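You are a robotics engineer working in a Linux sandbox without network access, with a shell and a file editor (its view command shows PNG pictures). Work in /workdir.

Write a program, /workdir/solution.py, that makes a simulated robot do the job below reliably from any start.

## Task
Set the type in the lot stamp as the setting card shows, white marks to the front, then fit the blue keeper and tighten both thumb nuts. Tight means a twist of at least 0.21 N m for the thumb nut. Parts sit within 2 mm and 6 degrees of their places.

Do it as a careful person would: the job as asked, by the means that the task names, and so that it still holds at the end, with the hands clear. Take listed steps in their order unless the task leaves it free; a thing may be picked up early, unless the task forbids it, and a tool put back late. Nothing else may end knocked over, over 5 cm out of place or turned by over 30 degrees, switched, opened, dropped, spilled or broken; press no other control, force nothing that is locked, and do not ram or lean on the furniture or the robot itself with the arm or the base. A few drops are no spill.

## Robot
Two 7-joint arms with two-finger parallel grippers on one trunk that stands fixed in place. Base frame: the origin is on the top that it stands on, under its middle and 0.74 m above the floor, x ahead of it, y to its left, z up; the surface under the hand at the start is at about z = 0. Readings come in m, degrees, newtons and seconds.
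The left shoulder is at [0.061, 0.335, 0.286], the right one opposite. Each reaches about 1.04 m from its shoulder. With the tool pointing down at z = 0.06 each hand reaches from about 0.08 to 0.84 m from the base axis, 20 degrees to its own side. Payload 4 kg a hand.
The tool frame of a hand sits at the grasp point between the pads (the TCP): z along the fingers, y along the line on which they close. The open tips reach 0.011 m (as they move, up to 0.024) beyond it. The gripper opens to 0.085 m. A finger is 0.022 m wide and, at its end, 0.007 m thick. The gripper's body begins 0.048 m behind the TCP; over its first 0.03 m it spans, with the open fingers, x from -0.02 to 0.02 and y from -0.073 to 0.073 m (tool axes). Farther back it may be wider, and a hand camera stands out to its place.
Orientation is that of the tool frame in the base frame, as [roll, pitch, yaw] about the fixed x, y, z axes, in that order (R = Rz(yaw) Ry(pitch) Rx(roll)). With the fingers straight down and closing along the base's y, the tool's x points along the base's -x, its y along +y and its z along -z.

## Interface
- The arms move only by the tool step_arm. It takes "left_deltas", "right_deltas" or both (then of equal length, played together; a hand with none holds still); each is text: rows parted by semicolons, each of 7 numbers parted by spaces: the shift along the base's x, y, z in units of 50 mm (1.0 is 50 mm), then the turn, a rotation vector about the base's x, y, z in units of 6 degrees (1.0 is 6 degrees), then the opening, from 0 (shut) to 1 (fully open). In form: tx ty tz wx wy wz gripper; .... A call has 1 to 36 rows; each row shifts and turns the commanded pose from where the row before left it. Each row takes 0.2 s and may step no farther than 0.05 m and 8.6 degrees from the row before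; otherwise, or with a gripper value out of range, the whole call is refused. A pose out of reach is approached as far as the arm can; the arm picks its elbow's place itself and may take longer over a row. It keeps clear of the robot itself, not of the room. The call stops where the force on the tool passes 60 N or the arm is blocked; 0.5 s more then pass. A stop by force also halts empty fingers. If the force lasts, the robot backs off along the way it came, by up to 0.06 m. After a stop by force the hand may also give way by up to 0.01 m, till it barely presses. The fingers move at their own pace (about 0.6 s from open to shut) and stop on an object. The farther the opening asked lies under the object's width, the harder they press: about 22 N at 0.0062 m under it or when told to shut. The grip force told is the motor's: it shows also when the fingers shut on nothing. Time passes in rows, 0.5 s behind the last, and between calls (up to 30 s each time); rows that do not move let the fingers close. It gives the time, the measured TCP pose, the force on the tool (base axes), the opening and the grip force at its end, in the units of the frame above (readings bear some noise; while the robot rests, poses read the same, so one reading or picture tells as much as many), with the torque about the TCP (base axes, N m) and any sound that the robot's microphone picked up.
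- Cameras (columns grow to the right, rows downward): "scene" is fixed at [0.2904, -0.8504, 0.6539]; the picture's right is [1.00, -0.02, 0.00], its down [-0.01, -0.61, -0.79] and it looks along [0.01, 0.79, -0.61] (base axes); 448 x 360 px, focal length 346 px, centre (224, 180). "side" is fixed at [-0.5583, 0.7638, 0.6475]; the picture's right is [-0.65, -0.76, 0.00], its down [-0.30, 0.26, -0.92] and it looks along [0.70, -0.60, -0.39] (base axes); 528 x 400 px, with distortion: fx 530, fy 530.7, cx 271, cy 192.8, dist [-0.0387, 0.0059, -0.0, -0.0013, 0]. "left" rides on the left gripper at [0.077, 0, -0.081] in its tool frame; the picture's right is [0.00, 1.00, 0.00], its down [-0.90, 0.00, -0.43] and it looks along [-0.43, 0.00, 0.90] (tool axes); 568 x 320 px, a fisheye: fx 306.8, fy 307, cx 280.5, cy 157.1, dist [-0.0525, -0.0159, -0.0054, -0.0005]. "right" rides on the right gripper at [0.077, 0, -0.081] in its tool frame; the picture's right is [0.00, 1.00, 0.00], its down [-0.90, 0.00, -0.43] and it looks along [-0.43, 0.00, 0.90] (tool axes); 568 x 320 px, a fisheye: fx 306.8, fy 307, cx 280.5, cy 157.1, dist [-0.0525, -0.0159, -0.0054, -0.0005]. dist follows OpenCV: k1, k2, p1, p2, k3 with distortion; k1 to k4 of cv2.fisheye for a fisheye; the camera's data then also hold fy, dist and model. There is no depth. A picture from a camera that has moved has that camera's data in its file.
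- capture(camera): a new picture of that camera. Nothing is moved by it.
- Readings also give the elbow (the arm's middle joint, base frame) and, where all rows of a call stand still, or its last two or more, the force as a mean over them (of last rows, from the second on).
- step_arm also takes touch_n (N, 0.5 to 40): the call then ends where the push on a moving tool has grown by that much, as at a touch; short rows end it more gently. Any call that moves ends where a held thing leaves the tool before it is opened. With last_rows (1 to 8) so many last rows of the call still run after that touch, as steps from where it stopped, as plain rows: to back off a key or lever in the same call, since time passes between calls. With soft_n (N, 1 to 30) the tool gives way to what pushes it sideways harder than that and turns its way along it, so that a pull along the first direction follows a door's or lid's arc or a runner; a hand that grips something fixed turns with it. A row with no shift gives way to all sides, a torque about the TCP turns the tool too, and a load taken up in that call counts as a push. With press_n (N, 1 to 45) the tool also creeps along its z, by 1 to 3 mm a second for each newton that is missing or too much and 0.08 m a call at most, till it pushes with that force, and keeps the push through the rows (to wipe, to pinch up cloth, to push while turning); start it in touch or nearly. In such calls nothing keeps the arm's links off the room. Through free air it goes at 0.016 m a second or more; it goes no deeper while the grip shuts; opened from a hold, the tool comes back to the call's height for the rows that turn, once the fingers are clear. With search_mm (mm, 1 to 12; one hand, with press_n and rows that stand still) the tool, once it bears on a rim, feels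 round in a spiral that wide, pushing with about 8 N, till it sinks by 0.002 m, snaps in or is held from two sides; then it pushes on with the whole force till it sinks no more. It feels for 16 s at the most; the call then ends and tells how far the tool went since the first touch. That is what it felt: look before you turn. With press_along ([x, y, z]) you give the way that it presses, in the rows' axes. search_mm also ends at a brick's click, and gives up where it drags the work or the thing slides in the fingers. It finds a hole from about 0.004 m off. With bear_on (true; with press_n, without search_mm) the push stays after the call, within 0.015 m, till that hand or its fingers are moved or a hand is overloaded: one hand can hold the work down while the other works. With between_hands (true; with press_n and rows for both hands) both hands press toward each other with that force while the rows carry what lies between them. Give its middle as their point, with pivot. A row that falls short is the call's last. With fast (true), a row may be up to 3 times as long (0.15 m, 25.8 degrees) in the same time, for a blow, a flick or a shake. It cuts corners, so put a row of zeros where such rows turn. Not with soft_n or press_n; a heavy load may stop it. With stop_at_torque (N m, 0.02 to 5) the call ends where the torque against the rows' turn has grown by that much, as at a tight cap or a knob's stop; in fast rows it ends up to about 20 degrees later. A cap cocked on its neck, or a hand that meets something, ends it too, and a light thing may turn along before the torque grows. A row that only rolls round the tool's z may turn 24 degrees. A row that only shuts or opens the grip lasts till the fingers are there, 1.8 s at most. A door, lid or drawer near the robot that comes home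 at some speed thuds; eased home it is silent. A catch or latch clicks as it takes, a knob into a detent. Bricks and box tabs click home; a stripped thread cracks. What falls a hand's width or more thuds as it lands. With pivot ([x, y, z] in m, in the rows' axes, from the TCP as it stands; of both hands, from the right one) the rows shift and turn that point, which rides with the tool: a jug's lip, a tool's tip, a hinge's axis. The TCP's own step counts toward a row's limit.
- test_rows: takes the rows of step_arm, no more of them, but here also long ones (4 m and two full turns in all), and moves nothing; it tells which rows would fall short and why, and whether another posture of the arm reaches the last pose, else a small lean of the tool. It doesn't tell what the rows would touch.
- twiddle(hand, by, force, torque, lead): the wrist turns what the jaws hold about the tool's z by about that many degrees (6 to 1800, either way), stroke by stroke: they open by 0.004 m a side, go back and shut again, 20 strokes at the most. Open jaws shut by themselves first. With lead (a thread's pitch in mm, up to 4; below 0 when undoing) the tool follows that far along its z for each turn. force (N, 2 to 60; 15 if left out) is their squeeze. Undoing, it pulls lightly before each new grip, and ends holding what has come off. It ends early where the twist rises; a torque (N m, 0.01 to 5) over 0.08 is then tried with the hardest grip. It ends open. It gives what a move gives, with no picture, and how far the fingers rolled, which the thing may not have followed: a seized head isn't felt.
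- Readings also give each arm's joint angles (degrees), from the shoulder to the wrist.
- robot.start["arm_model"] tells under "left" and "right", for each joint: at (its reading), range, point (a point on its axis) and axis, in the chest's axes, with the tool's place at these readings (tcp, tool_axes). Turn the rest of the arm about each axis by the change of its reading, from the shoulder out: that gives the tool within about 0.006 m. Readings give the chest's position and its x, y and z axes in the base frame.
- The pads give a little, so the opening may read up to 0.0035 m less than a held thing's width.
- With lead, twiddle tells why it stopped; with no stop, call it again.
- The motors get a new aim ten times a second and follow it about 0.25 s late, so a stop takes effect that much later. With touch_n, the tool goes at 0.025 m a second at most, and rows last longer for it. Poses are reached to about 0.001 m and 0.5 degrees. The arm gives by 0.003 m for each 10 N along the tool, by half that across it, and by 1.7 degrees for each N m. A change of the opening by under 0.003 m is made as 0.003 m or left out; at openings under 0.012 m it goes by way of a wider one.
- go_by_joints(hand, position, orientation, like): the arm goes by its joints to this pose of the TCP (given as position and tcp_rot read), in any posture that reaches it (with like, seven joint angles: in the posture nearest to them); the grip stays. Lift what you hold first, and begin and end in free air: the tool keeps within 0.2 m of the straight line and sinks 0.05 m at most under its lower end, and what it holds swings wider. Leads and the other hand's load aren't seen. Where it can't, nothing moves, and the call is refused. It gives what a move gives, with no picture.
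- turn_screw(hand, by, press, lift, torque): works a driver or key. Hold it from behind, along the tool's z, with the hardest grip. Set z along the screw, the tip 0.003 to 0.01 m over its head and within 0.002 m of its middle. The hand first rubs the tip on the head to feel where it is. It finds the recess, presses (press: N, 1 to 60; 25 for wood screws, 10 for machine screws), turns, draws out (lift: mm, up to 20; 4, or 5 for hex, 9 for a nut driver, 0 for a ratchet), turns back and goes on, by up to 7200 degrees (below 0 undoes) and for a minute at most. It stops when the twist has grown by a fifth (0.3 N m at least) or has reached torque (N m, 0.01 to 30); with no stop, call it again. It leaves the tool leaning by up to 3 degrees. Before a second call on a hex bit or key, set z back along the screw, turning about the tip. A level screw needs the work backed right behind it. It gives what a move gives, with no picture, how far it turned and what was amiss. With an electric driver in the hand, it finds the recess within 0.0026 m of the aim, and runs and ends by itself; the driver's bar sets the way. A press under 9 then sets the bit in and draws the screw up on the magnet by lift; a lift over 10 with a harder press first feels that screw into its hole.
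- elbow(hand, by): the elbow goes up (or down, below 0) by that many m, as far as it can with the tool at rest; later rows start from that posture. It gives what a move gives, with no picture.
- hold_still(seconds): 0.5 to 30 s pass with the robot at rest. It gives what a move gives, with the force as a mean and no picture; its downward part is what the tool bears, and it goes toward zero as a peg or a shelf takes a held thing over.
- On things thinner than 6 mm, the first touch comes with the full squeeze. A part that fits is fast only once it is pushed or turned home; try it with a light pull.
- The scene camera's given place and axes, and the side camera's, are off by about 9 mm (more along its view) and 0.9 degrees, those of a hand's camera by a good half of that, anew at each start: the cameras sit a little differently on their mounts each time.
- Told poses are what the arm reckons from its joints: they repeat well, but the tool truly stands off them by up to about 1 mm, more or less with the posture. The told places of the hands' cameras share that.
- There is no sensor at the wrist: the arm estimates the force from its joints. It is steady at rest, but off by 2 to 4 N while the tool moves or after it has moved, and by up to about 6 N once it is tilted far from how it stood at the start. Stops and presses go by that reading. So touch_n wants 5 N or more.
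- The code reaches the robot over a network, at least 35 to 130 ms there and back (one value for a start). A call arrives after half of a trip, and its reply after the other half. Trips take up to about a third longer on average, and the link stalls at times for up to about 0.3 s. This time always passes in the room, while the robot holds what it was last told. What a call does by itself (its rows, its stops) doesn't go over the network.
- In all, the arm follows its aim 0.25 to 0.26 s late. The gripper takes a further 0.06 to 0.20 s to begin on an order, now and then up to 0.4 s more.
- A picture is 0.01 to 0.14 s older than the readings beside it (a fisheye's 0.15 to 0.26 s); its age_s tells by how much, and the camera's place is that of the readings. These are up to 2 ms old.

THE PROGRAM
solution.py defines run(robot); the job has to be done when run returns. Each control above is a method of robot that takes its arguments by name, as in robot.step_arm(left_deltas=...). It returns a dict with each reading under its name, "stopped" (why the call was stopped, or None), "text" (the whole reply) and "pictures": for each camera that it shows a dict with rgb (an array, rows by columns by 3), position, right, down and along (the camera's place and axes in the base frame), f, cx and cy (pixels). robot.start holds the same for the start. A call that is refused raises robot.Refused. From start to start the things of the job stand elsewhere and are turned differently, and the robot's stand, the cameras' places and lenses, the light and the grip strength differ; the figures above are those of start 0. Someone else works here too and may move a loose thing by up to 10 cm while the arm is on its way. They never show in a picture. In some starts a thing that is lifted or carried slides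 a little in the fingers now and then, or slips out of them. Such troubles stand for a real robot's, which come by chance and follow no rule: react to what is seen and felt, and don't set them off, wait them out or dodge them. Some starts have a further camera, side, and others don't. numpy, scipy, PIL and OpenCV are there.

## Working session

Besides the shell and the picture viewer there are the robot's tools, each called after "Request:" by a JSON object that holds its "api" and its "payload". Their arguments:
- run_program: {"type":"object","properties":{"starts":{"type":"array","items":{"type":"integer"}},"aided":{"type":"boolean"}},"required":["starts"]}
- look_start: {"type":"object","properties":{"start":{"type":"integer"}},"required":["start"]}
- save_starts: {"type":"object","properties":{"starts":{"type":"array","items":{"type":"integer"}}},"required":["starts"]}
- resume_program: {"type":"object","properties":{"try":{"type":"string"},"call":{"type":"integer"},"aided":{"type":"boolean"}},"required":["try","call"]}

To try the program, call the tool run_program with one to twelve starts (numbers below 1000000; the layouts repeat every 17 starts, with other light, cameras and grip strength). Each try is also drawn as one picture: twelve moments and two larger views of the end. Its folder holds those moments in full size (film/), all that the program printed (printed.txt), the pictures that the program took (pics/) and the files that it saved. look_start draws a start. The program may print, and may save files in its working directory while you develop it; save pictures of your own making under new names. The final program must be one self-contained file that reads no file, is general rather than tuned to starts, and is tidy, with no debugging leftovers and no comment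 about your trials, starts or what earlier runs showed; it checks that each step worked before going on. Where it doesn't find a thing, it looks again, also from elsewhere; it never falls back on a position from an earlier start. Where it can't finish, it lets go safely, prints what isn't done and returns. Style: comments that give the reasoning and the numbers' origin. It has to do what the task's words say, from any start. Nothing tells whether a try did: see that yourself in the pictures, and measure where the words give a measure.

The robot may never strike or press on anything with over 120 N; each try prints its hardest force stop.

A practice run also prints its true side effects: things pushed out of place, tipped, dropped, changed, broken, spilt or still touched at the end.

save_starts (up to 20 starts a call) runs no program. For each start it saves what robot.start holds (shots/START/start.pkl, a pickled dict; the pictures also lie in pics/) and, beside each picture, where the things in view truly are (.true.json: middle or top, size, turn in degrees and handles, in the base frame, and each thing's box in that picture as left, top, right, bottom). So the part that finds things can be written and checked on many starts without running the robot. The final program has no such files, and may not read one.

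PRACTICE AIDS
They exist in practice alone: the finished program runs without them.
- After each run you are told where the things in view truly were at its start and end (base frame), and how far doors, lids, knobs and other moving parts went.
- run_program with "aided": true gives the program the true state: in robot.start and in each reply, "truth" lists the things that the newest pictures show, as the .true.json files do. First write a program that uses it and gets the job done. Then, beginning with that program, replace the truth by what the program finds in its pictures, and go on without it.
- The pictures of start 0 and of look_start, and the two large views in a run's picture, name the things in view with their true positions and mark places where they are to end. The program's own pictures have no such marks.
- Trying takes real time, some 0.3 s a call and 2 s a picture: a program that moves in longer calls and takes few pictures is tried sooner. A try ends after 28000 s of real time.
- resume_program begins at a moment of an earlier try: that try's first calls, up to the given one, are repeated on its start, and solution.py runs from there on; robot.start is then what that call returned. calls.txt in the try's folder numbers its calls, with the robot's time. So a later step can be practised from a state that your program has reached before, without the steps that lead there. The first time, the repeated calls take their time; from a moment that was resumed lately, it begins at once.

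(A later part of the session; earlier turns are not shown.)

```bash
cd /workdir; cat src/00_head.py src/10_geometry.py src/30_arm.py
```

```text
"""Set the lot stamp: type and spacers as the card shows, then keeper and thumb nuts."""

import collections
import functools
import heapq
import itertools

import cv2
import numpy as np
from numpy.linalg import norm
from scipy.optimize import linear_sum_assignment
from scipy.spatial.transform import Rotation


class Trouble(Exception):
    """A step did not work; the caller may try another way."""


# --------------------------------------------------------------------------
# Poses: 4 x 4 matrices, lengths in metres, angles in degrees
# --------------------------------------------------------------------------

X, Y, Z = np.eye(3)


def pose(position=(0, 0, 0), rotation=np.eye(3)):
    result = np.eye(4)
    result[:3, :3], result[:3, 3] = rotation, position
    return result


def shift(x=0.0, y=0.0, z=0.0):
    return pose((x, y, z))


def rotation_of(vector):
    return cv2.Rodrigues(np.asarray(vector, float))[0]


def turn(axis, degrees):
    return pose(rotation=rotation_of(np.radians(degrees) * np.asarray(axis, float)))


def nudge(six):
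    """The pose made of a shift and a rotation vector (radians)."""
    return pose(six[:3], rotation_of(six[3:6]))


def inverse(frame):
    return pose(-frame[:3, 3] @ frame[:3, :3], frame[:3, :3].T)


def carry(frame, points):
    """Points given in a frame, expressed in that frame's parent."""
    return np.asarray(points, float) @ frame[:3, :3].T + frame[:3, 3]


def difference(start, end):
    """Shift and rotation vector, in the parent's axes, that lead from start to end."""
    spin = Rotation.from_matrix(end[:3, :3] @ start[:3, :3].T).as_rotvec()
    return end[:3, 3] - start[:3, 3], spin


def advance(start, move, spin):
    return pose(start[:3, 3] + move, rotation_of(spin) @ start[:3, :3])


def between(start, end, stride, swing):
    """Poses on the straight way to end, at most stride metres and swing degrees apart."""
    move, spin = difference(start, end)
    count = int(np.ceil(max(norm(move) / stride, np.degrees(norm(spin)) / swing, 1e-6)))
    return [advance(start, move * k / count, spin * k / count) for k in range(1, count + 1)]


def levelled(frame, z=0.0):
    """The upright pose at height z with this frame's place and heading."""
    return flat(*frame[:2, 3], heading(frame), z)


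def at_height(frame, z):
    return shift(z=z - frame[2, 3]) @ frame


def heading(frame):
    return np.degrees(np.arctan2(frame[1, 0], frame[0, 0]))


def lean(frame):
    """Angle between a frame's z and the vertical."""
    return np.degrees(np.arccos(np.clip(frame[2, 2], -1, 1)))


def flat(x, y, yaw=0.0, z=0.0):
    return shift(x, y, z) @ turn(Z, yaw)


def apart(one, other):
    """The distance between two frames as seen from above."""
    return norm(one[:2, 3] - other[:2, 3])


# Turns an upright frame into a tool that points down, its camera on the +x side.
DOWN = turn(X, 180)


class Shape:
    """A rigid thing: solids that collide and hide, and edges that pictures show."""

    def __init__(self, boxes=(), posts=(), lines=(), rings=(), spacing=0.003):
        """boxes: (low corner, high corner); posts: upright cylinders (x, y, radius,
        bottom, top); lines: (end, end); rings: level circles (x, y, z, radius)."""
        self.boxes = [(np.array(low, float), np.array(high, float)) for low, high in boxes]
        self.posts = list(posts)
        points, tangents = [np.zeros((0, 3))], [np.zeros((0, 3))]
        for a, b in lines:
            a, b = np.array(a, float), np.array(b, float)
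            length = norm(b - a)
            # Stay off the corners, where two edges blur into one another.
            end = min(0.0015 / length, 0.5)
            steps = np.linspace(end, 1 - end, max(1, round(length / spacing)))
            points.append(a + steps[:, None] * (b - a))
            tangents.append(np.tile((b - a) / length, (len(steps), 1)))
        for x, y, z, radius in rings:
            angle = np.linspace(0, 2 * np.pi, max(12, round(6.3 * radius / spacing)), False)
            cos, sin = np.cos(angle), np.sin(angle)
            points.append(np.column_stack([x + radius * cos, y + radius * sin, z + 0 * cos]))
            tangents.append(np.column_stack([-sin, cos, 0 * cos]))
        self.points, self.tangents = np.vstack(points), np.vstack(tangents)
        self.hulls = self.solids()
        self.corners = np.vstack(self.hulls)
        self.middle = (self.corners.min(0) + self.corners.max(0)) / 2
        self.radius = norm(self.corners - self.middle, axis=1).max()

    def core(self):
        """Points that lie over 2.5 mm deep inside the solids."""
        low, high = self.corners.min(0) + 0.003, self.corners.max(0) - 0.003
        grid = np.array(list(itertools.product(*map(np.arange, low, high, [0.0035] * 3))))
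        return grid[self.distance(grid) < -0.0025]

    def span(self, frame):
        """The lowest and the highest level that the shape reaches at frame."""
        levels = carry(frame, self.corners)[:, 2]
        return levels.min(), levels.max()

    def distance(self, points):
        """Signed distance of points (own frame) from the solids."""
        best = np.full(points.shape[:-1], np.inf)
        gaps = [np.maximum(low - points, points - high) for low, high in self.boxes]
        for x, y, radius, bottom, top in self.posts:
            outward = np.hypot(points[..., 0] - x, points[..., 1] - y) - radius
            upward = np.maximum(bottom - points[..., 2], points[..., 2] - top)
            gaps.append(np.stack([outward, upward], -1))
        for gap in gaps:
            outside = norm(np.maximum(gap, 0), axis=-1)
            best = np.minimum(best, outside + np.minimum(gap.max(-1), 0))
        return best

    def hides(self, eye, points, grow):
        """Which points (own frame) lie behind the solids, grown by so much, seen from eye."""
        ray = points - eye + 1e-12
        hidden = np.zeros(len(points), bool)
        for low, high in self.boxes:
            a, b = (low - grow - eye) / ray, (high + grow - eye) / ray
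            enter, leave = np.minimum(a, b).max(1), np.maximum(a, b).min(1)
            hidden |= (enter < leave) & (enter < 1) & (leave > 0)
        for x, y, radius, bottom, top in self.posts:
            offset = eye[:2] - (x, y)
            square = (ray[:, :2] ** 2).sum(1)
            middle = -(ray[:, :2] @ offset) / square
            half = np.sqrt(np.maximum(
                middle ** 2 - (offset @ offset - (radius + grow) ** 2) / square, 0))
            a, b = (bottom - grow - eye[2]) / ray[:, 2], (top + grow - eye[2]) / ray[:, 2]
            enter = np.maximum(middle - half, np.minimum(a, b))
            leave = np.minimum(middle + half, np.maximum(a, b))
            hidden |= (enter < leave) & (enter < 1) & (leave > 0)
        return hidden

    def solids(self):
        """For each solid, points whose convex hull it is."""
        circle = np.linspace(0, 2 * np.pi, 16, False)
        return ([np.array(list(itertools.product(*zip(low, high)))) for low, high in self.boxes]
                + [np.array([(x + radius * np.cos(a), y + radius * np.sin(a), z)
                             for a in circle for z in (bottom, top)])
                   for x, y, radius, bottom, top in self.posts])


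def block(length, width, bottom, top, x=0.0, y=0.0):
    return (x - length / 2, y - width / 2, bottom), (x + length / 2, y + width / 2, top)


def rectangle(length, width, z, x=0.0, y=0.0):
    corners = [(x + a * length / 2, y + b * width / 2, z)
               for a, b in ((-1, -1), (1, -1), (1, 1), (-1, 1))]
    return list(zip(corners, corners[1:] + corners[:1]))


def uprights(length, width, bottom, top):
    return [((x, y, bottom), (x, y, top))
            for x in (-length / 2, length / 2) for y in (-width / 2, width / 2)]


# --------------------------------------------------------------------------
# The parts. Their sizes were measured by fitting these outlines to hand-camera
# pictures. Each frame has its origin under the part's middle, x along the row
# of type from pocket 1 to pocket 12, y to the back and z up.
# --------------------------------------------------------------------------

CHASE_TOP, BOSS_TOP, STUD_TOP, POCKET_FLOOR = 0.0326, 0.046, 0.066, 0.020
POCKETS = (np.arange(12) - 5.5) * 0.017
STUDS = (-0.122, 0.122)
CHASE_SOLIDS = dict(
    boxes=[block(0.280, 0.056, 0, CHASE_TOP)],
    posts=[post for x in STUDS
           for post in ((x, 0, 0.0125, 0, BOSS_TOP), (x, 0, 0.004, 0, STUD_TOP))])
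CHASE_OUTLINE = Shape(**CHASE_SOLIDS, lines=rectangle(0.280, 0.056, CHASE_TOP), spacing=0.004)
FULL_CHASE = Shape(**CHASE_SOLIDS, lines=rectangle(0.280, 0.056, CHASE_TOP),
                   rings=[(x, 0, *ring) for x in STUDS
                          for ring in ((BOSS_TOP, 0.0125), (STUD_TOP, 0.004))])
CHASE = Shape(
    **CHASE_SOLIDS,
    lines=rectangle(0.280, 0.056, CHASE_TOP)
    + [line for x in POCKETS for line in rectangle(0.0148, 0.0208, CHASE_TOP, x)],
    rings=[(x, 0, BOSS_TOP, 0.0125) for x in STUDS])

SHANK = (0.014, 0.020, 0.026)       # of type and spacers: along the row, across it, height
HEAD_WIDTH = 0.015


def slug(height):
    """A piece of type or a spacer: a shank with two shoulders and a narrower head."""
    thick, wide, shoulder = SHANK
    half = [(wide / 2, 0), (wide / 2, shoulder), (HEAD_WIDTH / 2, shoulder),
            (HEAD_WIDTH / 2, height)]
    profile = half + [(-y, z) for y, z in half[::-1]]
    lines = [((-thick / 2, y, z), (thick / 2, y, z)) for y, z in profile]
    lines += [((x, *a), (x, *b)) for a, b in zip(profile, profile[1:] + profile[:1])
              for x in (-thick / 2, thick / 2)]
    return Shape([block(thick, wide, 0, shoulder), block(thick, HEAD_WIDTH, 0, height)],
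                 lines=lines, spacing=0.0015)


TYPE_HEIGHT, SPACER_HEIGHT = 0.038, 0.034
TYPE, SPACER = slug(TYPE_HEIGHT), slug(SPACER_HEIGHT)

HOLDER_FLOOR, HOLDER_TOP = 0.008, 0.016
HOLDER_SEATS = (np.arange(5) - 2) * 0.042
HOLDER = Shape([block(0.206, 0.040, 0, HOLDER_TOP)], spacing=0.004,
               lines=rectangle(0.206, 0.040, HOLDER_TOP) + rectangle(0.206, 0.040, 0))

KEEPER_WIDTH, KEEPER_THICK = 0.044, 0.008
KEEPER_TOP = BOSS_TOP + KEEPER_THICK


def plate(bottom):
    """The keeper: a bar with a slot for the heads of the type and a hole for each stud."""
    top = bottom + KEEPER_THICK
    return Shape([block(0.276, 0.0135, bottom, top, y=y) for y in (-0.01525, 0.01525)]
                 + [block(0.0345, KEEPER_WIDTH, bottom, top, x=x) for x in (-0.12075, 0.12075)],
                 lines=[line for z in (bottom, top) for line
                        in rectangle(0.276, KEEPER_WIDTH, z) + rectangle(0.207, 0.017, z)],
                 rings=[(x, 0, top, 0.0052) for x in STUDS])


KEEPER, COVERED_CHASE = plate(0), plate(BOSS_TOP)

# What shows of a stud once the keeper is on: its end, and the hole that it comes out of.
STUD_END = Shape(posts=[(0, 0, 0.004, KEEPER_TOP, STUD_TOP - 0.0004),
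                        (0, 0, 0.005, KEEPER_TOP, KEEPER_TOP)])

# The nut is a knurled disc on a collar, and takes to the thread only with the collar down.
NUT_WIDTH, NUT_HEIGHT, COLLAR = 0.028, 0.016, 0.004
NUT = Shape(posts=[(0, 0, NUT_WIDTH / 2, COLLAR, NUT_HEIGHT), (0, 0, 0.008, 0, NUT_HEIGHT)],
            rings=[(0, 0, *ring) for ring in (
                (0, 0.0044), (0, 0.008), (COLLAR, 0.008), (COLLAR, 0.0134),
                (NUT_HEIGHT, 0.0134), (NUT_HEIGHT, 0.0049))], spacing=0.002)
UPTURNED = shift(z=NUT_HEIGHT) @ turn(X, 180)

# The heights at which a part can rest flat: bench, holder, chase and the tops of set type.
LEVELS = np.array([0, HOLDER_FLOOR, HOLDER_TOP, POCKET_FLOOR, CHASE_TOP, BOSS_TOP,
                   KEEPER_TOP, POCKET_FLOOR + TYPE_HEIGHT + 0.001])

# The card leans back by 30 degrees. Its frame has its origin in the middle of the lower
# edge, y up the sheet and z out of it; the solid takes in the prop behind it.
CARD_STANCE = shift(z=0.0057) @ turn(X, 60)
CELLS, CELL_SIZE = (np.arange(12) - 5.5) * 0.0327, (0.0305, 0.044)
FRONT_ROW, MIRRORED_ROW = 0.081, 0.177
CARD = Shape([block(0.420, 0.306, -0.17, 0, y=0.147)], spacing=0.008,
             lines=rectangle(0.420, 0.300, 0, y=0.150)
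             + [line for x, y in itertools.product(CELLS, (FRONT_ROW, MIRRORED_ROW))
                for line in rectangle(*CELL_SIZE, 0, x, y)])


class Thing:
    """A shape at a pose in the base frame."""

    def __init__(self, shape, frame, name=""):
        self.shape, self.frame, self.name = shape, frame, name
        self.glyph = None       # of a piece of type: its sign, as the card prints it,
        self.face = None        # its face, as seen between the fingers,
        self.tumbled = False    # and whether its front has yet to be found
        self.set_aside = False  # whether it has been put on a free spot for a better grasp

    @property
    def middle(self):
        return carry(self.frame, self.shape.middle)

    def distance(self, points):
        return self.shape.distance(carry(inverse(self.frame), points))

    def hides(self, eye, points, grow):
        back = inverse(self.frame)
        return self.shape.hides(carry(back, eye), carry(back, points), grow)


# --------------------------------------------------------------------------
# The gripper, in its tool frame
# --------------------------------------------------------------------------

FULL_OPENING = 0.085


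def tip_reach(opening):
    """How far the fingertips reach past the TCP: 11 mm when open, 24 mm when shut,
    on the arc of a 62 mm link."""
    return 0.024 - 0.062 + np.sqrt(0.062 ** 2 - (opening / 2 - 0.0045) ** 2)


def finger_boxes(opening):
    """Pad, finger back and linkage on either side, as (low corner, high corner)."""
    tip, gap = tip_reach(opening), opening / 2
    one_side = [((-0.011, gap, tip - 0.038), (0.011, gap + 0.007, tip)),
                ((-0.008, gap + 0.004, tip - 0.040), (0.008, gap + 0.014, tip - 0.012)),
                ((-0.018, gap, -0.060), (0.018, gap + 0.036, tip - 0.034))]
    return one_side + [((low[0], -high[1], low[2]), (high[0], -low[1], high[2]))
                       for low, high in one_side]


def box_points(low, high, spacing):
    """Points all over a box's surface."""
    axes = [np.linspace(a, b, int(np.ceil((b - a) / spacing)) + 1) for a, b in zip(low, high)]
    grid = np.array(list(itertools.product(*axes)))
    return grid[(np.isclose(grid, low) | np.isclose(grid, high)).any(1)]


# The rest of the hand, as the side camera shows it, with about 5 mm to spare: knuckle
# housing, camera block, cable block, the wrist's own camera and the wrist.
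HAND_BODY = np.vstack(
    [box_points(low, high, 0.013) for low, high in (
        ((-0.025, -0.065, -0.080), (0.025, 0.065, -0.045)),
        ((0.050, -0.025, -0.122), (0.107, 0.025, -0.072)),
        ((-0.063, -0.020, -0.125), (-0.040, 0.020, -0.070)),
        ((0.040, -0.050, -0.175), (0.085, 0.050, -0.135)))]
    + [[(0.048 * np.cos(a), 0.048 * np.sin(a), z) for a in np.linspace(0, 2 * np.pi, 20, False)]
< truncated lines 355-465 >
...s and a little.
        if min((wall.distance(links).min() for wall in self.room.walls), default=1) < 0.06:
            return -np.inf
        # The wrist may bend either way. The elbow's stretched end leaves the arm stiff and
        # slow, so it counts half.
        trace = np.where(np.arange(7) == 5, np.abs(trace), trace)
        low, high = trace - self.limits[:, 0], self.limits[:, 1] - trace
        low[:, 3] /= 2
        return np.degrees(min(low.min(), high.min()))

    def posture(self, path):
        """Joint angles for a path's first pose from which the arm can follow the rest,
        elbow up if that will do; None if there are none."""
        wrist = carry(path[0], (0, 0, -0.31))
        shoulder = self.pivots[1]
        # The wrist's centre is 0.31 m behind the TCP; the links are 0.42 and 0.31 m long.
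        for goal in path:
            if not 0.24 < norm(carry(goal, (0, 0, -0.31)) - shoulder) < 0.735:
                return None
        bearing = np.arctan2(*(wrist - shoulder)[1::-1])
        best, best_margin = None, JOINT_MARGIN
        for swivel in (0, -35, 35, -70, 70):
            seed = np.radians([0, 30, swivel, 90, 0, 60, 0.0])
            place = self.forward(seed)[2][5] - shoulder
            seed[0] = (bearing - np.arctan2(place[1], place[0])) * self.axes[0, 2]
            # Roll the hand first, so that the other joints need not help with that.
            tool = self.forward(seed)[0]
            seed[6] = difference(tool, path[0])[1] @ self.forward(seed)[1][3:, 6]
            trace = self.follow(seed, path[:1])
            if trace is None:
                continue
            joints = (trace[-1] + np.pi) % (2 * np.pi) - np.pi
            margin = self.margin(self.follow(joints, path))
            if margin > best_margin:
                best, best_margin = joints, margin
            if best_margin > 10:
                break
        return best

    # ---- routes

    def clearance(self, poses, opening=None, ignore=(), loaded=True):
        """The least distance between the hand, at these poses, and the room's things."""
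        points = hand_points(round(self.opening if opening is None else opening, 3))
        if self.load is not None and loaded:
            points = np.vstack([points, carry(self.hold, self.load.shape.points[::3])])
        return self.room.clearance(np.array([carry(p, points) for p in poses]), ignore)

    def crossings(self, start, end):
        """Ways from one raised pose to another: turning either way round, on an arc about the
        arm's foot (which keeps the reach even) or straight, tilted or held upright."""
        closing = [np.degrees(np.arctan2(p[1, 1], p[0, 1])) for p in (start, end)]
        short = (closing[1] - closing[0] + 180) % 360 - 180
        upright = [pointing_down(p[:3, 3], p) for p in (start, end)]
        for (first, last), arc, yaw in itertools.product(
                ((start, end), upright), (True, False), (short, short - np.copysign(360, short))):
            move, spin = difference(first, pose(last[:3, 3], turn(Z, -yaw)[:3, :3] @ last[:3, :3]))
            a, b = (complex(*(p[:2, 3] - self.foot[:2])) for p in (first, last))
            count = int(max(norm(move) / 0.04, abs(yaw) / 20, np.degrees(norm(spin)) / 15)) + 1
            way = [first]
            for share in np.arange(1, count + 1) / count:
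                step = advance(first, move * share, spin * share)
                step[:3, :3] = turn(Z, yaw * share)[:3, :3] @ step[:3, :3]
                if arc:
                    spot = (abs(a) + (abs(b) - abs(a)) * share) * np.exp(
                        1j * (np.angle(a) + np.angle(b / a) * share))
                    step[:2, 3] = self.foot[:2] + (spot.real, spot.imag)
                way.append(step)
            yield [start, *way, end]

    def route(self, target, paths=((),), margin=JOINT_MARGIN):
        """A way up, across and down to target, after which one of the paths can follow."""
        here, tested = self.tool, 0
        for height in (LOW, 0.16, 0.22, HIGH):
            up, over = (at_height(p, max(height, p[2, 3])) for p in (here, target))
            # Next to the trunk the way's ends are themselves closer than the usual gap.
            gap = np.clip(self.clearance([up, over]) - 0.002, 0.003, CROSSING_GAP)
            for way in self.crossings(up, over):
                if self.clearance(way) < gap:
                    continue
                trace = self.follow(self.joints, way + [target])
                # The first steps only leave the place where the arm already is.
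                if trace is None or self.margin(trace[min(3, len(trace) - 1):]) < margin:
                    continue
                if all(self.margin(self.follow(trace[-1], [target, *path])) < margin
                       for path in paths):
                    continue
                if self.passes(way + [target, *paths[0][:1]]):
                    return way + [target]
                tested += 1
                if tested == 5:
                    return None
        return None

    def passes(self, path):
        """Whether the robot itself finds the whole path in reach and clear of its own parts."""
        ends = path[:1] + path[1:-6][::len(path) // 26 + 1] + path[1:][-6:]
        return "fall short" not in self.room.ask("test_rows", **self.text(self.steps(ends)))["text"]

    def travel(self, target, onward=(), further=()):
        """Go to target over the things on the bench, by way of a new posture if need be.
        That must do for the onward pose, and should do for one of the further paths too."""
        self.claim(target[:3, 3])
        for paths in filter(None, ([[*onward, *path] for path in further], [onward])):
            way = self.route(target, paths)
            for remedy in (self.come_back, self.lift_elbow,
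                           functools.partial(self.new_posture, target, paths)):
                if way is None and remedy():
                    way = self.route(target, paths)
            if way:
                self.way_back = []
                self.go(way, stride=0.025 if self.load else 0.045)
                return
        self.dead_ends.append([target, *onward][-1])
        raise Trouble(f"the {self.name} arm finds no way to {target[:3, 3].round(3)}")

    def claim(self, *spots):
        """Have the other arm leave room for this one to go to these spots."""
        self.room.worker = self
        for other in self.room.arms:
            if other is not self:
                other.make_way(self, [self.tool[:3, 3], *spots])

    def lift_elbow(self):
        """The elbow drifts sideways from move to move; tells whether it had to be set up."""
        raised, swivel = np.degrees(self.joints[1:3])
        # With the upper arm near upright there is no telling which way is up for the elbow.
        if raised < 20 or not 25 < abs(swivel) < 120:
            return False
        self.call("elbow", by=0.3)
        return True

    def come_back(self):
        """Retrace the way by which the arm stepped aside; tells whether there was one."""
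        way, self.way_back = self.way_back, []
        if way:
            self.claim(*(step[:3, 3] for step in way[::3]))
            self.go(way, stride=0.045, strict=False)
        return bool(way)

    def new_posture(self, target, paths):
        """Take up a posture that suits target and one of the paths from there; tells whether it
        did. It is only done high over the middle of the bench, where the swing meets nothing."""
        way = carry(self.room.chase.frame, (0, -0.12, 0)) - self.foot
        hub = self.foot + 0.42 * way / norm(way) + HIGH * Z
        postures = (self.posture([target, *path]) for path in paths)
        joints = next((joints for joints in postures if joints is not None), None)
        way = next(self.crossings(at_height(target, LOW), pointing_down(hub, target)))
        trace = None if joints is None else self.follow(joints, way)
        if trace is None:
            return False
        # The last joint only rolls the hand. Asked for a roll near its stop, the robot would
        # choose a posture of its own.
        joints = np.r_[trace[-1, :6], np.clip(trace[-1, 6], -2.5, 2.5)]
        if self.margin(joints[None]) < JOINT_MARGIN:
            return False
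        self.claim(hub, target[:3, 3])
        ways = (self.route(pointing_down(hub, turn(Z, change) @ self.tool), margin=margin)
                for margin in (JOINT_MARGIN, -15, -60) for change in (0, 45, -45, 90, -90, 180))
        way = next(filter(None, ways), None)
        if way is None:
            return False
        self.go(way, stride=0.03, strict=False)
        return norm(self.tool[:3, 3] - hub) < 0.08 and self.swing(joints)

    def swing(self, joints, halvings=2):
        """Go by the joints; tells whether it did. What is refused whole may do in halves."""
        tool = self.forward(joints)[0]
        angles = Rotation.from_matrix(tool[:3, :3]).as_euler("xyz", degrees=True)
        try:
            reply = self.call("go_by_joints", position=tool[:3, 3].tolist(),
                              orientation=angles.tolist(), like=np.degrees(joints).tolist())
        except Trouble:
            return halvings > 0 and all(self.swing(end, halvings - 1)
                                        for end in ((self.joints + joints) / 2, joints))
        return not reply["stopped"]

    def make_way(self, worker, spots):
        """Get out of the way if the other arm needs room to reach these spots."""
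        spots = [*spots, *carry(self.room.chase.frame, [(x, 0, 0) for x in STUDS])]
        lane = np.vstack([np.linspace(worker.foot, spot, 12) for spot in spots])[:, :2]

        def gap(hand, elbow=None):
            # Each hand reaches out up to 0.11 m with its camera, so 0.34 m leaves plenty. An
            # elbow is slimmer; when it is up, it stands a third of the way out to the hand.
            elbow = (2 * self.foot + hand) / 3 if elbow is None else elbow
            return min(norm(lane - hand[:2], axis=1).min(),
                       norm(lane - elbow[:2], axis=1).min() + 0.08, 0.34)

        if gap(self.tool[:3, 3]) < 0.28 or self.tool[2, 3] <= LOW:
            self.step_aside(gap)
        hand = self.tool[:3, 3]
        if gap(hand, self.reading("elbow")) < min(gap(hand) - 0.02, 0.25):
            self.call("elbow", by=0.3)

    def step_aside(self, gap):
        """Swing round, high up, to the place with the widest gap."""
        # With the elbow out to one side, a long swing winds the shoulder up to its stops.
        self.lift_elbow()
        here = self.tool
        bearing = np.degrees(np.arctan2(*(here[:3, 3] - self.foot)[1::-1]))
        # At 0.4 m the upper arm stays off the upright, where joints 1 and 3 trade places.
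        places = [(carry(flat(*self.foot[:2], angle), (radius, 0, HIGH)), angle - bearing, radius)
                  for angle in range(-120, 121, 15) for radius in (0.4, 0.28)]
        places.sort(key=lambda place: (-gap(place[0]), -place[2], abs(place[1])))
        for place, swing, _ in places:
            if gap(place) < gap(here[:3, 3]) + 0.03 and here[2, 3] > HIGH - 0.05:
                return
            for change in (swing, swing + 90, swing - 90):
                target = pointing_down(place, turn(Z, change) @ here)
                way = self.clearance([target]) > 0.03 and self.route(target)
                if way:
                    self.way_back = way[-2::-1] + self.way_back
                    self.go(way, stride=0.045)
                    return

    # ---- moves

    def steps(self, poses):
        return [np.concatenate(difference(a, b)) for a, b in zip([self.aim, *poses], poses)]

    def text(self, steps):
        """Steps (shift, rotation vector) as the argument that step_arm takes."""
        rows = [[*step[:3] / 0.05, *np.degrees(step[3:]) / 6, self.grip / FULL_OPENING]
                for step in steps]
        return {f"{self.name}_deltas": ";".join(" ".join(f"{v:.5f}" for v in r) for r in rows)}

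    def call(self, control, **arguments):
        """One of the robot's own routines; where it leaves the commanded pose is not told."""
        reply = self.room.ask(control, hand=self.name, **arguments)
        self.aim, self.fixes = self.tool, 1
        return reply

    def play(self, steps, **options):
        """Send steps; gives the reason if the robot stopped them.

        Rows count from the commanded pose, round which the joints stick and slip by 0.3 mm.
        So that pose is kept by dead reckoning and as a running mean over the readings."""
        for first in range(0, len(steps), 36):
            batch = steps[first:first + 36]
            stopped = self.room.ask("step_arm", **self.text(batch), **options)["stopped"]
            for step in batch:
                self.aim = advance(self.aim, step[:3], step[3:])
            move, spin = difference(self.aim, self.tool)
            if stopped or norm(move) > 0.0015 or norm(spin) > 0.02:
                self.fixes = 0
            if np.any(batch) or not self.fixes:
                self.fixes = min(self.fixes + 1, 5)
                self.aim = advance(self.aim, move / self.fixes, spin / self.fixes)
            if stopped and self.load and "left the tool" in stopped:
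                raise Trouble(f"the {self.load.name} has slipped out of the fingers")
            if stopped:
                return stopped
        return None

    def line(self, path, stride, swing=8):
        """Steps along straight lines through the poses of path."""
        return self.steps([step for start, end in zip([self.aim, *path], path)
                           for step in between(start, end, stride, swing)])

    def go(self, path, stride=0.02, strict=True):
        """Through the poses of path, in free air."""
        # A reading taken under load is off by the arm's give, and so is the move after it.
        for way in (path, path[-1:]):
            stopped = self.play(self.line(way, stride))
            move, spin = difference(self.tool, path[-1])
            if stopped or norm(move) < 0.002 and norm(spin) < 0.03:
                break
        if stopped or strict and (norm(move) > 0.004 or norm(spin) > 0.04):
            raise Trouble(f"the {self.name} arm did not arrive: {stopped or 'it fell short'}")

    def feel(self, path, force, stride=0.002):
        """Through the poses of path till the push has grown by force; tells whether it did.
        The stop comes 0.25 s late, which at 2 mm a row adds another 8 N."""
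        return self.play(self.line(path, stride, 2), touch_n=force) is not None

        self.grip = opening
        self.play([np.zeros(6)] * 3)

    def look(self):
        """A picture at rest: the fisheye's are up to 0.26 s old."""
        self.room.ask("hold_still", seconds=0.6)
        picture = self.room.ask("capture", camera=self.name)["pictures"][self.name]
        return View(picture, self, self.opening)
```

```bash
cd /workdir; tail -n 8 src/10_geometry.py; sed -n 1,110p src/30_arm.py; cat src/40_room.py
```

```text
@functools.lru_cache
def hand_points(opening):
    """Points over the whole hand; close together on the pads, which work in tight places."""
    boxes = finger_boxes(opening)
    return np.vstack([box_points(low, high, spacing)
                      for (low, high), spacing in zip(boxes, (0.0056, 0.008, 0.013) * 2)]
                     + [HAND_BODY])


# --------------------------------------------------------------------------
# One arm: kinematics, routes and moves
# --------------------------------------------------------------------------

JOINT_MARGIN = 4.0      # degrees that a planned way keeps from every joint's end
LOW, HIGH = 0.125, 0.36  # TCP heights: a held part clears the studs; the hand clears the card
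CROSSING_GAP = 0.015    # what the hand and its load keep from everything while crossing


def pointing_down(position, like):
    """The tool at position, fingers straight down and closing the same way as in like."""
    yaw = np.degrees(np.arctan2(like[1, 1], like[0, 1])) + 90
    return flat(*position[:2], yaw, position[2]) @ DOWN


class Arm:
    def __init__(self, room, name):
        self.room, self.name = room, name
        start = room.robot.start
        model = start["arm_model"][name]
        chest = pose(start["chest position"], np.array(start["chest axes"]).T)
        self.zero = np.radians(model["at"])
        self.limits = np.radians(model["range"])
        # Near a straight wrist, joints 5 and 7 flip round and end at their stops.
        self.limits[5, 0] = np.radians(8)
        self.pivots = carry(chest, model["point"])
        self.axes = np.array(model["axis"]) @ chest[:3, :3].T
        self.axes /= norm(self.axes, axis=1, keepdims=True)
        self.rest_tool = chest @ pose(model["tcp"], np.array(model["tool_axes"]).T)
        self.foot = self.pivots[0] * (1, 1, 0)

        self.mount = inverse(self.tool) @ camera_pose(start["pictures"][name])
        self.mount_error = np.eye(4)
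        self.mount_doubt = 0.008    # how far the fingers may be from their place in a picture
        self.aim = self.tool        # the commanded pose
        self.fixes = 1              # how many readings that is a mean of
        self.grip = FULL_OPENING    # the opening last asked for
        self.load = None            # the part that it holds,
        self.hold = None            # that part's frame in the tool's,
        self.load_width = None      # the opening when it was gripped,
        self.load_origin = None     # and its frame then
        self.way_back = []          # from where it has stepped aside to
        self.dead_ends = []         # poses that it has tried for in vain
        self.calibrated = False     # whether its camera's true place has been found

    def reading(self, what):
        return self.room.readings[f"{self.name}_{what}"]

    @property
    def tool(self):
        angles = Rotation.from_euler("xyz", self.reading("tcp_rot"), degrees=True)
        return pose(self.reading("position"), angles.as_matrix())

    @property
    def joints(self):
        return np.radians(self.reading("joint angles"))

    @property
    def opening(self):
        return self.reading("grip_width")

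    # ---- kinematics

    def forward(self, joints):
        """The tool's pose, the Jacobian and the joints' places."""
        frame, pivots, axes = np.eye(4), [], []
        for pivot, axis, angle in zip(self.pivots, self.axes, joints - self.zero):
            pivots.append(frame[:3, :3] @ pivot + frame[:3, 3])
            axes.append(frame[:3, :3] @ axis)
            rotation = rotation_of(axis * angle)
            frame = frame @ pose(pivot - rotation @ pivot, rotation)
        tool, pivots, axes = frame @ self.rest_tool, np.array(pivots), np.array(axes)
        return tool, np.vstack([np.cross(axes, tool[:3, 3] - pivots).T, axes.T]), pivots

    def follow(self, joints, path):
        """Joint angles along a path. The arm's controller takes the least joint motion for
        each step, and so does this; None if it loses the path."""
        trace, start = [], self.forward(joints)[0]
        for end in path:
            for goal in between(start, end, 0.05, 15):
                for _ in range(6):
                    tool, jacobian, _ = self.forward(joints)
                    error = np.concatenate(difference(tool, goal))
                    if norm(error) < 0.001:
                        break
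                    joints = joints + jacobian.T @ np.linalg.solve(
                        jacobian @ jacobian.T + 1e-4 * np.eye(6), error)
                else:
                    return None
                trace.append(joints)
            start = end
        return np.array(trace)

    def margin(self, trace):
        """The least room, in degrees, that any joint has along a trace."""
        if trace is None:
            return -np.inf
        links = np.array([self.forward(joints)[2][2:6] for joints in trace[::-3]])
        # 0.06 m: the links' radius and a little.
        if min((wall.distance(links).min() for wall in self.room.walls), default=1) < 0.06:
            return -np.inf
        # The wrist may bend either way. The elbow's stretched end leaves the arm stiff and
        # slow, so it counts half.
        trace = np.where(np.arange(7) == 5, np.abs(trace), trace)
        low, high = trace - self.limits[:, 0], self.limits[:, 1] - trace
        low[:, 3] /= 2
        return np.degrees(min(low.min(), high.min()))



# --------------------------------------------------------------------------
# What is known of the bench
# --------------------------------------------------------------------------

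class Room:
    def __init__(self, robot):
        self.robot, self.readings = robot, dict(robot.start)
        self.walls = []         # tall things that the arm's links must miss too
        self.things = []        # the parts on the bench
        self.chase = None
        self.fitted = {}        # the parts that are in the stamp, with their frames in its frame
        self.overview = []      # pictures from high up
        self.worker = None      # the arm that moved last
        self.arms = [Arm(self, "left"), Arm(self, "right")]
        # As the hand cameras show it: a plate on a pedestal, a mast that leans back from
        # that, and the columns that the arms stand on.
        self.trunk = Thing(Shape(
            [((-0.12, -0.03, 0.088), (0.075, 0.03, 0.109)),
             ((-0.3, -0.025, 0.1), (0.03, 0.025, 0.8))],
            [(0, 0, 0.049, 0, 0.09)] + [(*arm.foot[:2], 0.052, 0, 0.29) for arm in self.arms]),
            np.eye(4))

    def ask(self, control, **arguments):
        """Call the robot and keep its newest readings."""
        try:
            reply = getattr(self.robot, control)(**arguments)
        except self.robot.Refused as refusal:
            raise Trouble(f"{control} was refused: {refusal}") from None
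        self.readings.update(reply)
        return reply

    @property
    def hands(self):
        """The arms that can be used, the one at work first."""
        arms = [arm for arm in self.arms if arm.calibrated] or self.arms
        return sorted(arms, key=lambda arm: arm is not self.worker)

    def forget(self, part):
        self.things = [thing for thing in self.things if thing is not part]

    def note(self, part, frame):
        """The part is at rest there."""
        self.forget(part)
        part.frame = frame
        self.things.append(part)

    def chase_looks(self, frame):
        """The chase's outline, its finer edges and what hides them, if it is at frame.
        Once the row is full its pockets mislead, and once the keeper is on, that is what shows."""
        inside = [Thing(part.shape, frame @ local) for part, local in self.fitted.items()
                  if part.shape is not KEEPER]
        if len(self.fitted) > len(POCKETS):
            return COVERED_CHASE, COVERED_CHASE, inside
        return CHASE_OUTLINE, CHASE if len(inside) < len(POCKETS) else FULL_CHASE, inside

    def move_chase(self, frame):
        """The chase stands loose, and what is fitted goes with it."""
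        self.chase.frame = frame
        for part, local in self.fitted.items():
            part.frame = frame @ local

    @property
    def obstacles(self):
        return [self.trunk, *self.walls, *self.things]

    def around(self, part):
        """The things that are near enough to hide some of a part."""
        return [thing for thing in self.obstacles
                if thing is not part and thing.distance(part.middle) < 0.15]

    def clearance(self, points, ignore=()):
        """The least distance of the points from the bench and what stands on it."""
        points = points.reshape(-1, 3)
        # The bench is level and flat, so a millimetre and a half over it is as good as five.
        lowest = points[:, 2].min()
        least = lowest + 0.0036 if lowest > 0.0014 else 0.0
        least = min(least, self.trunk.distance(points).min() - 0.012)
        for wall in self.walls:
            least = min(least, wall.distance(points).min() - 0.003)
        low = points[points[:, 2] < STUD_TOP + 0.04]
        for thing in self.things:
            near = low[norm(low[:, :2] - thing.middle[:2], axis=1) < thing.shape.radius + 0.04]
            if len(near) and thing not in ignore:
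                least = min(least, thing.distance(near).min())
        return least
```

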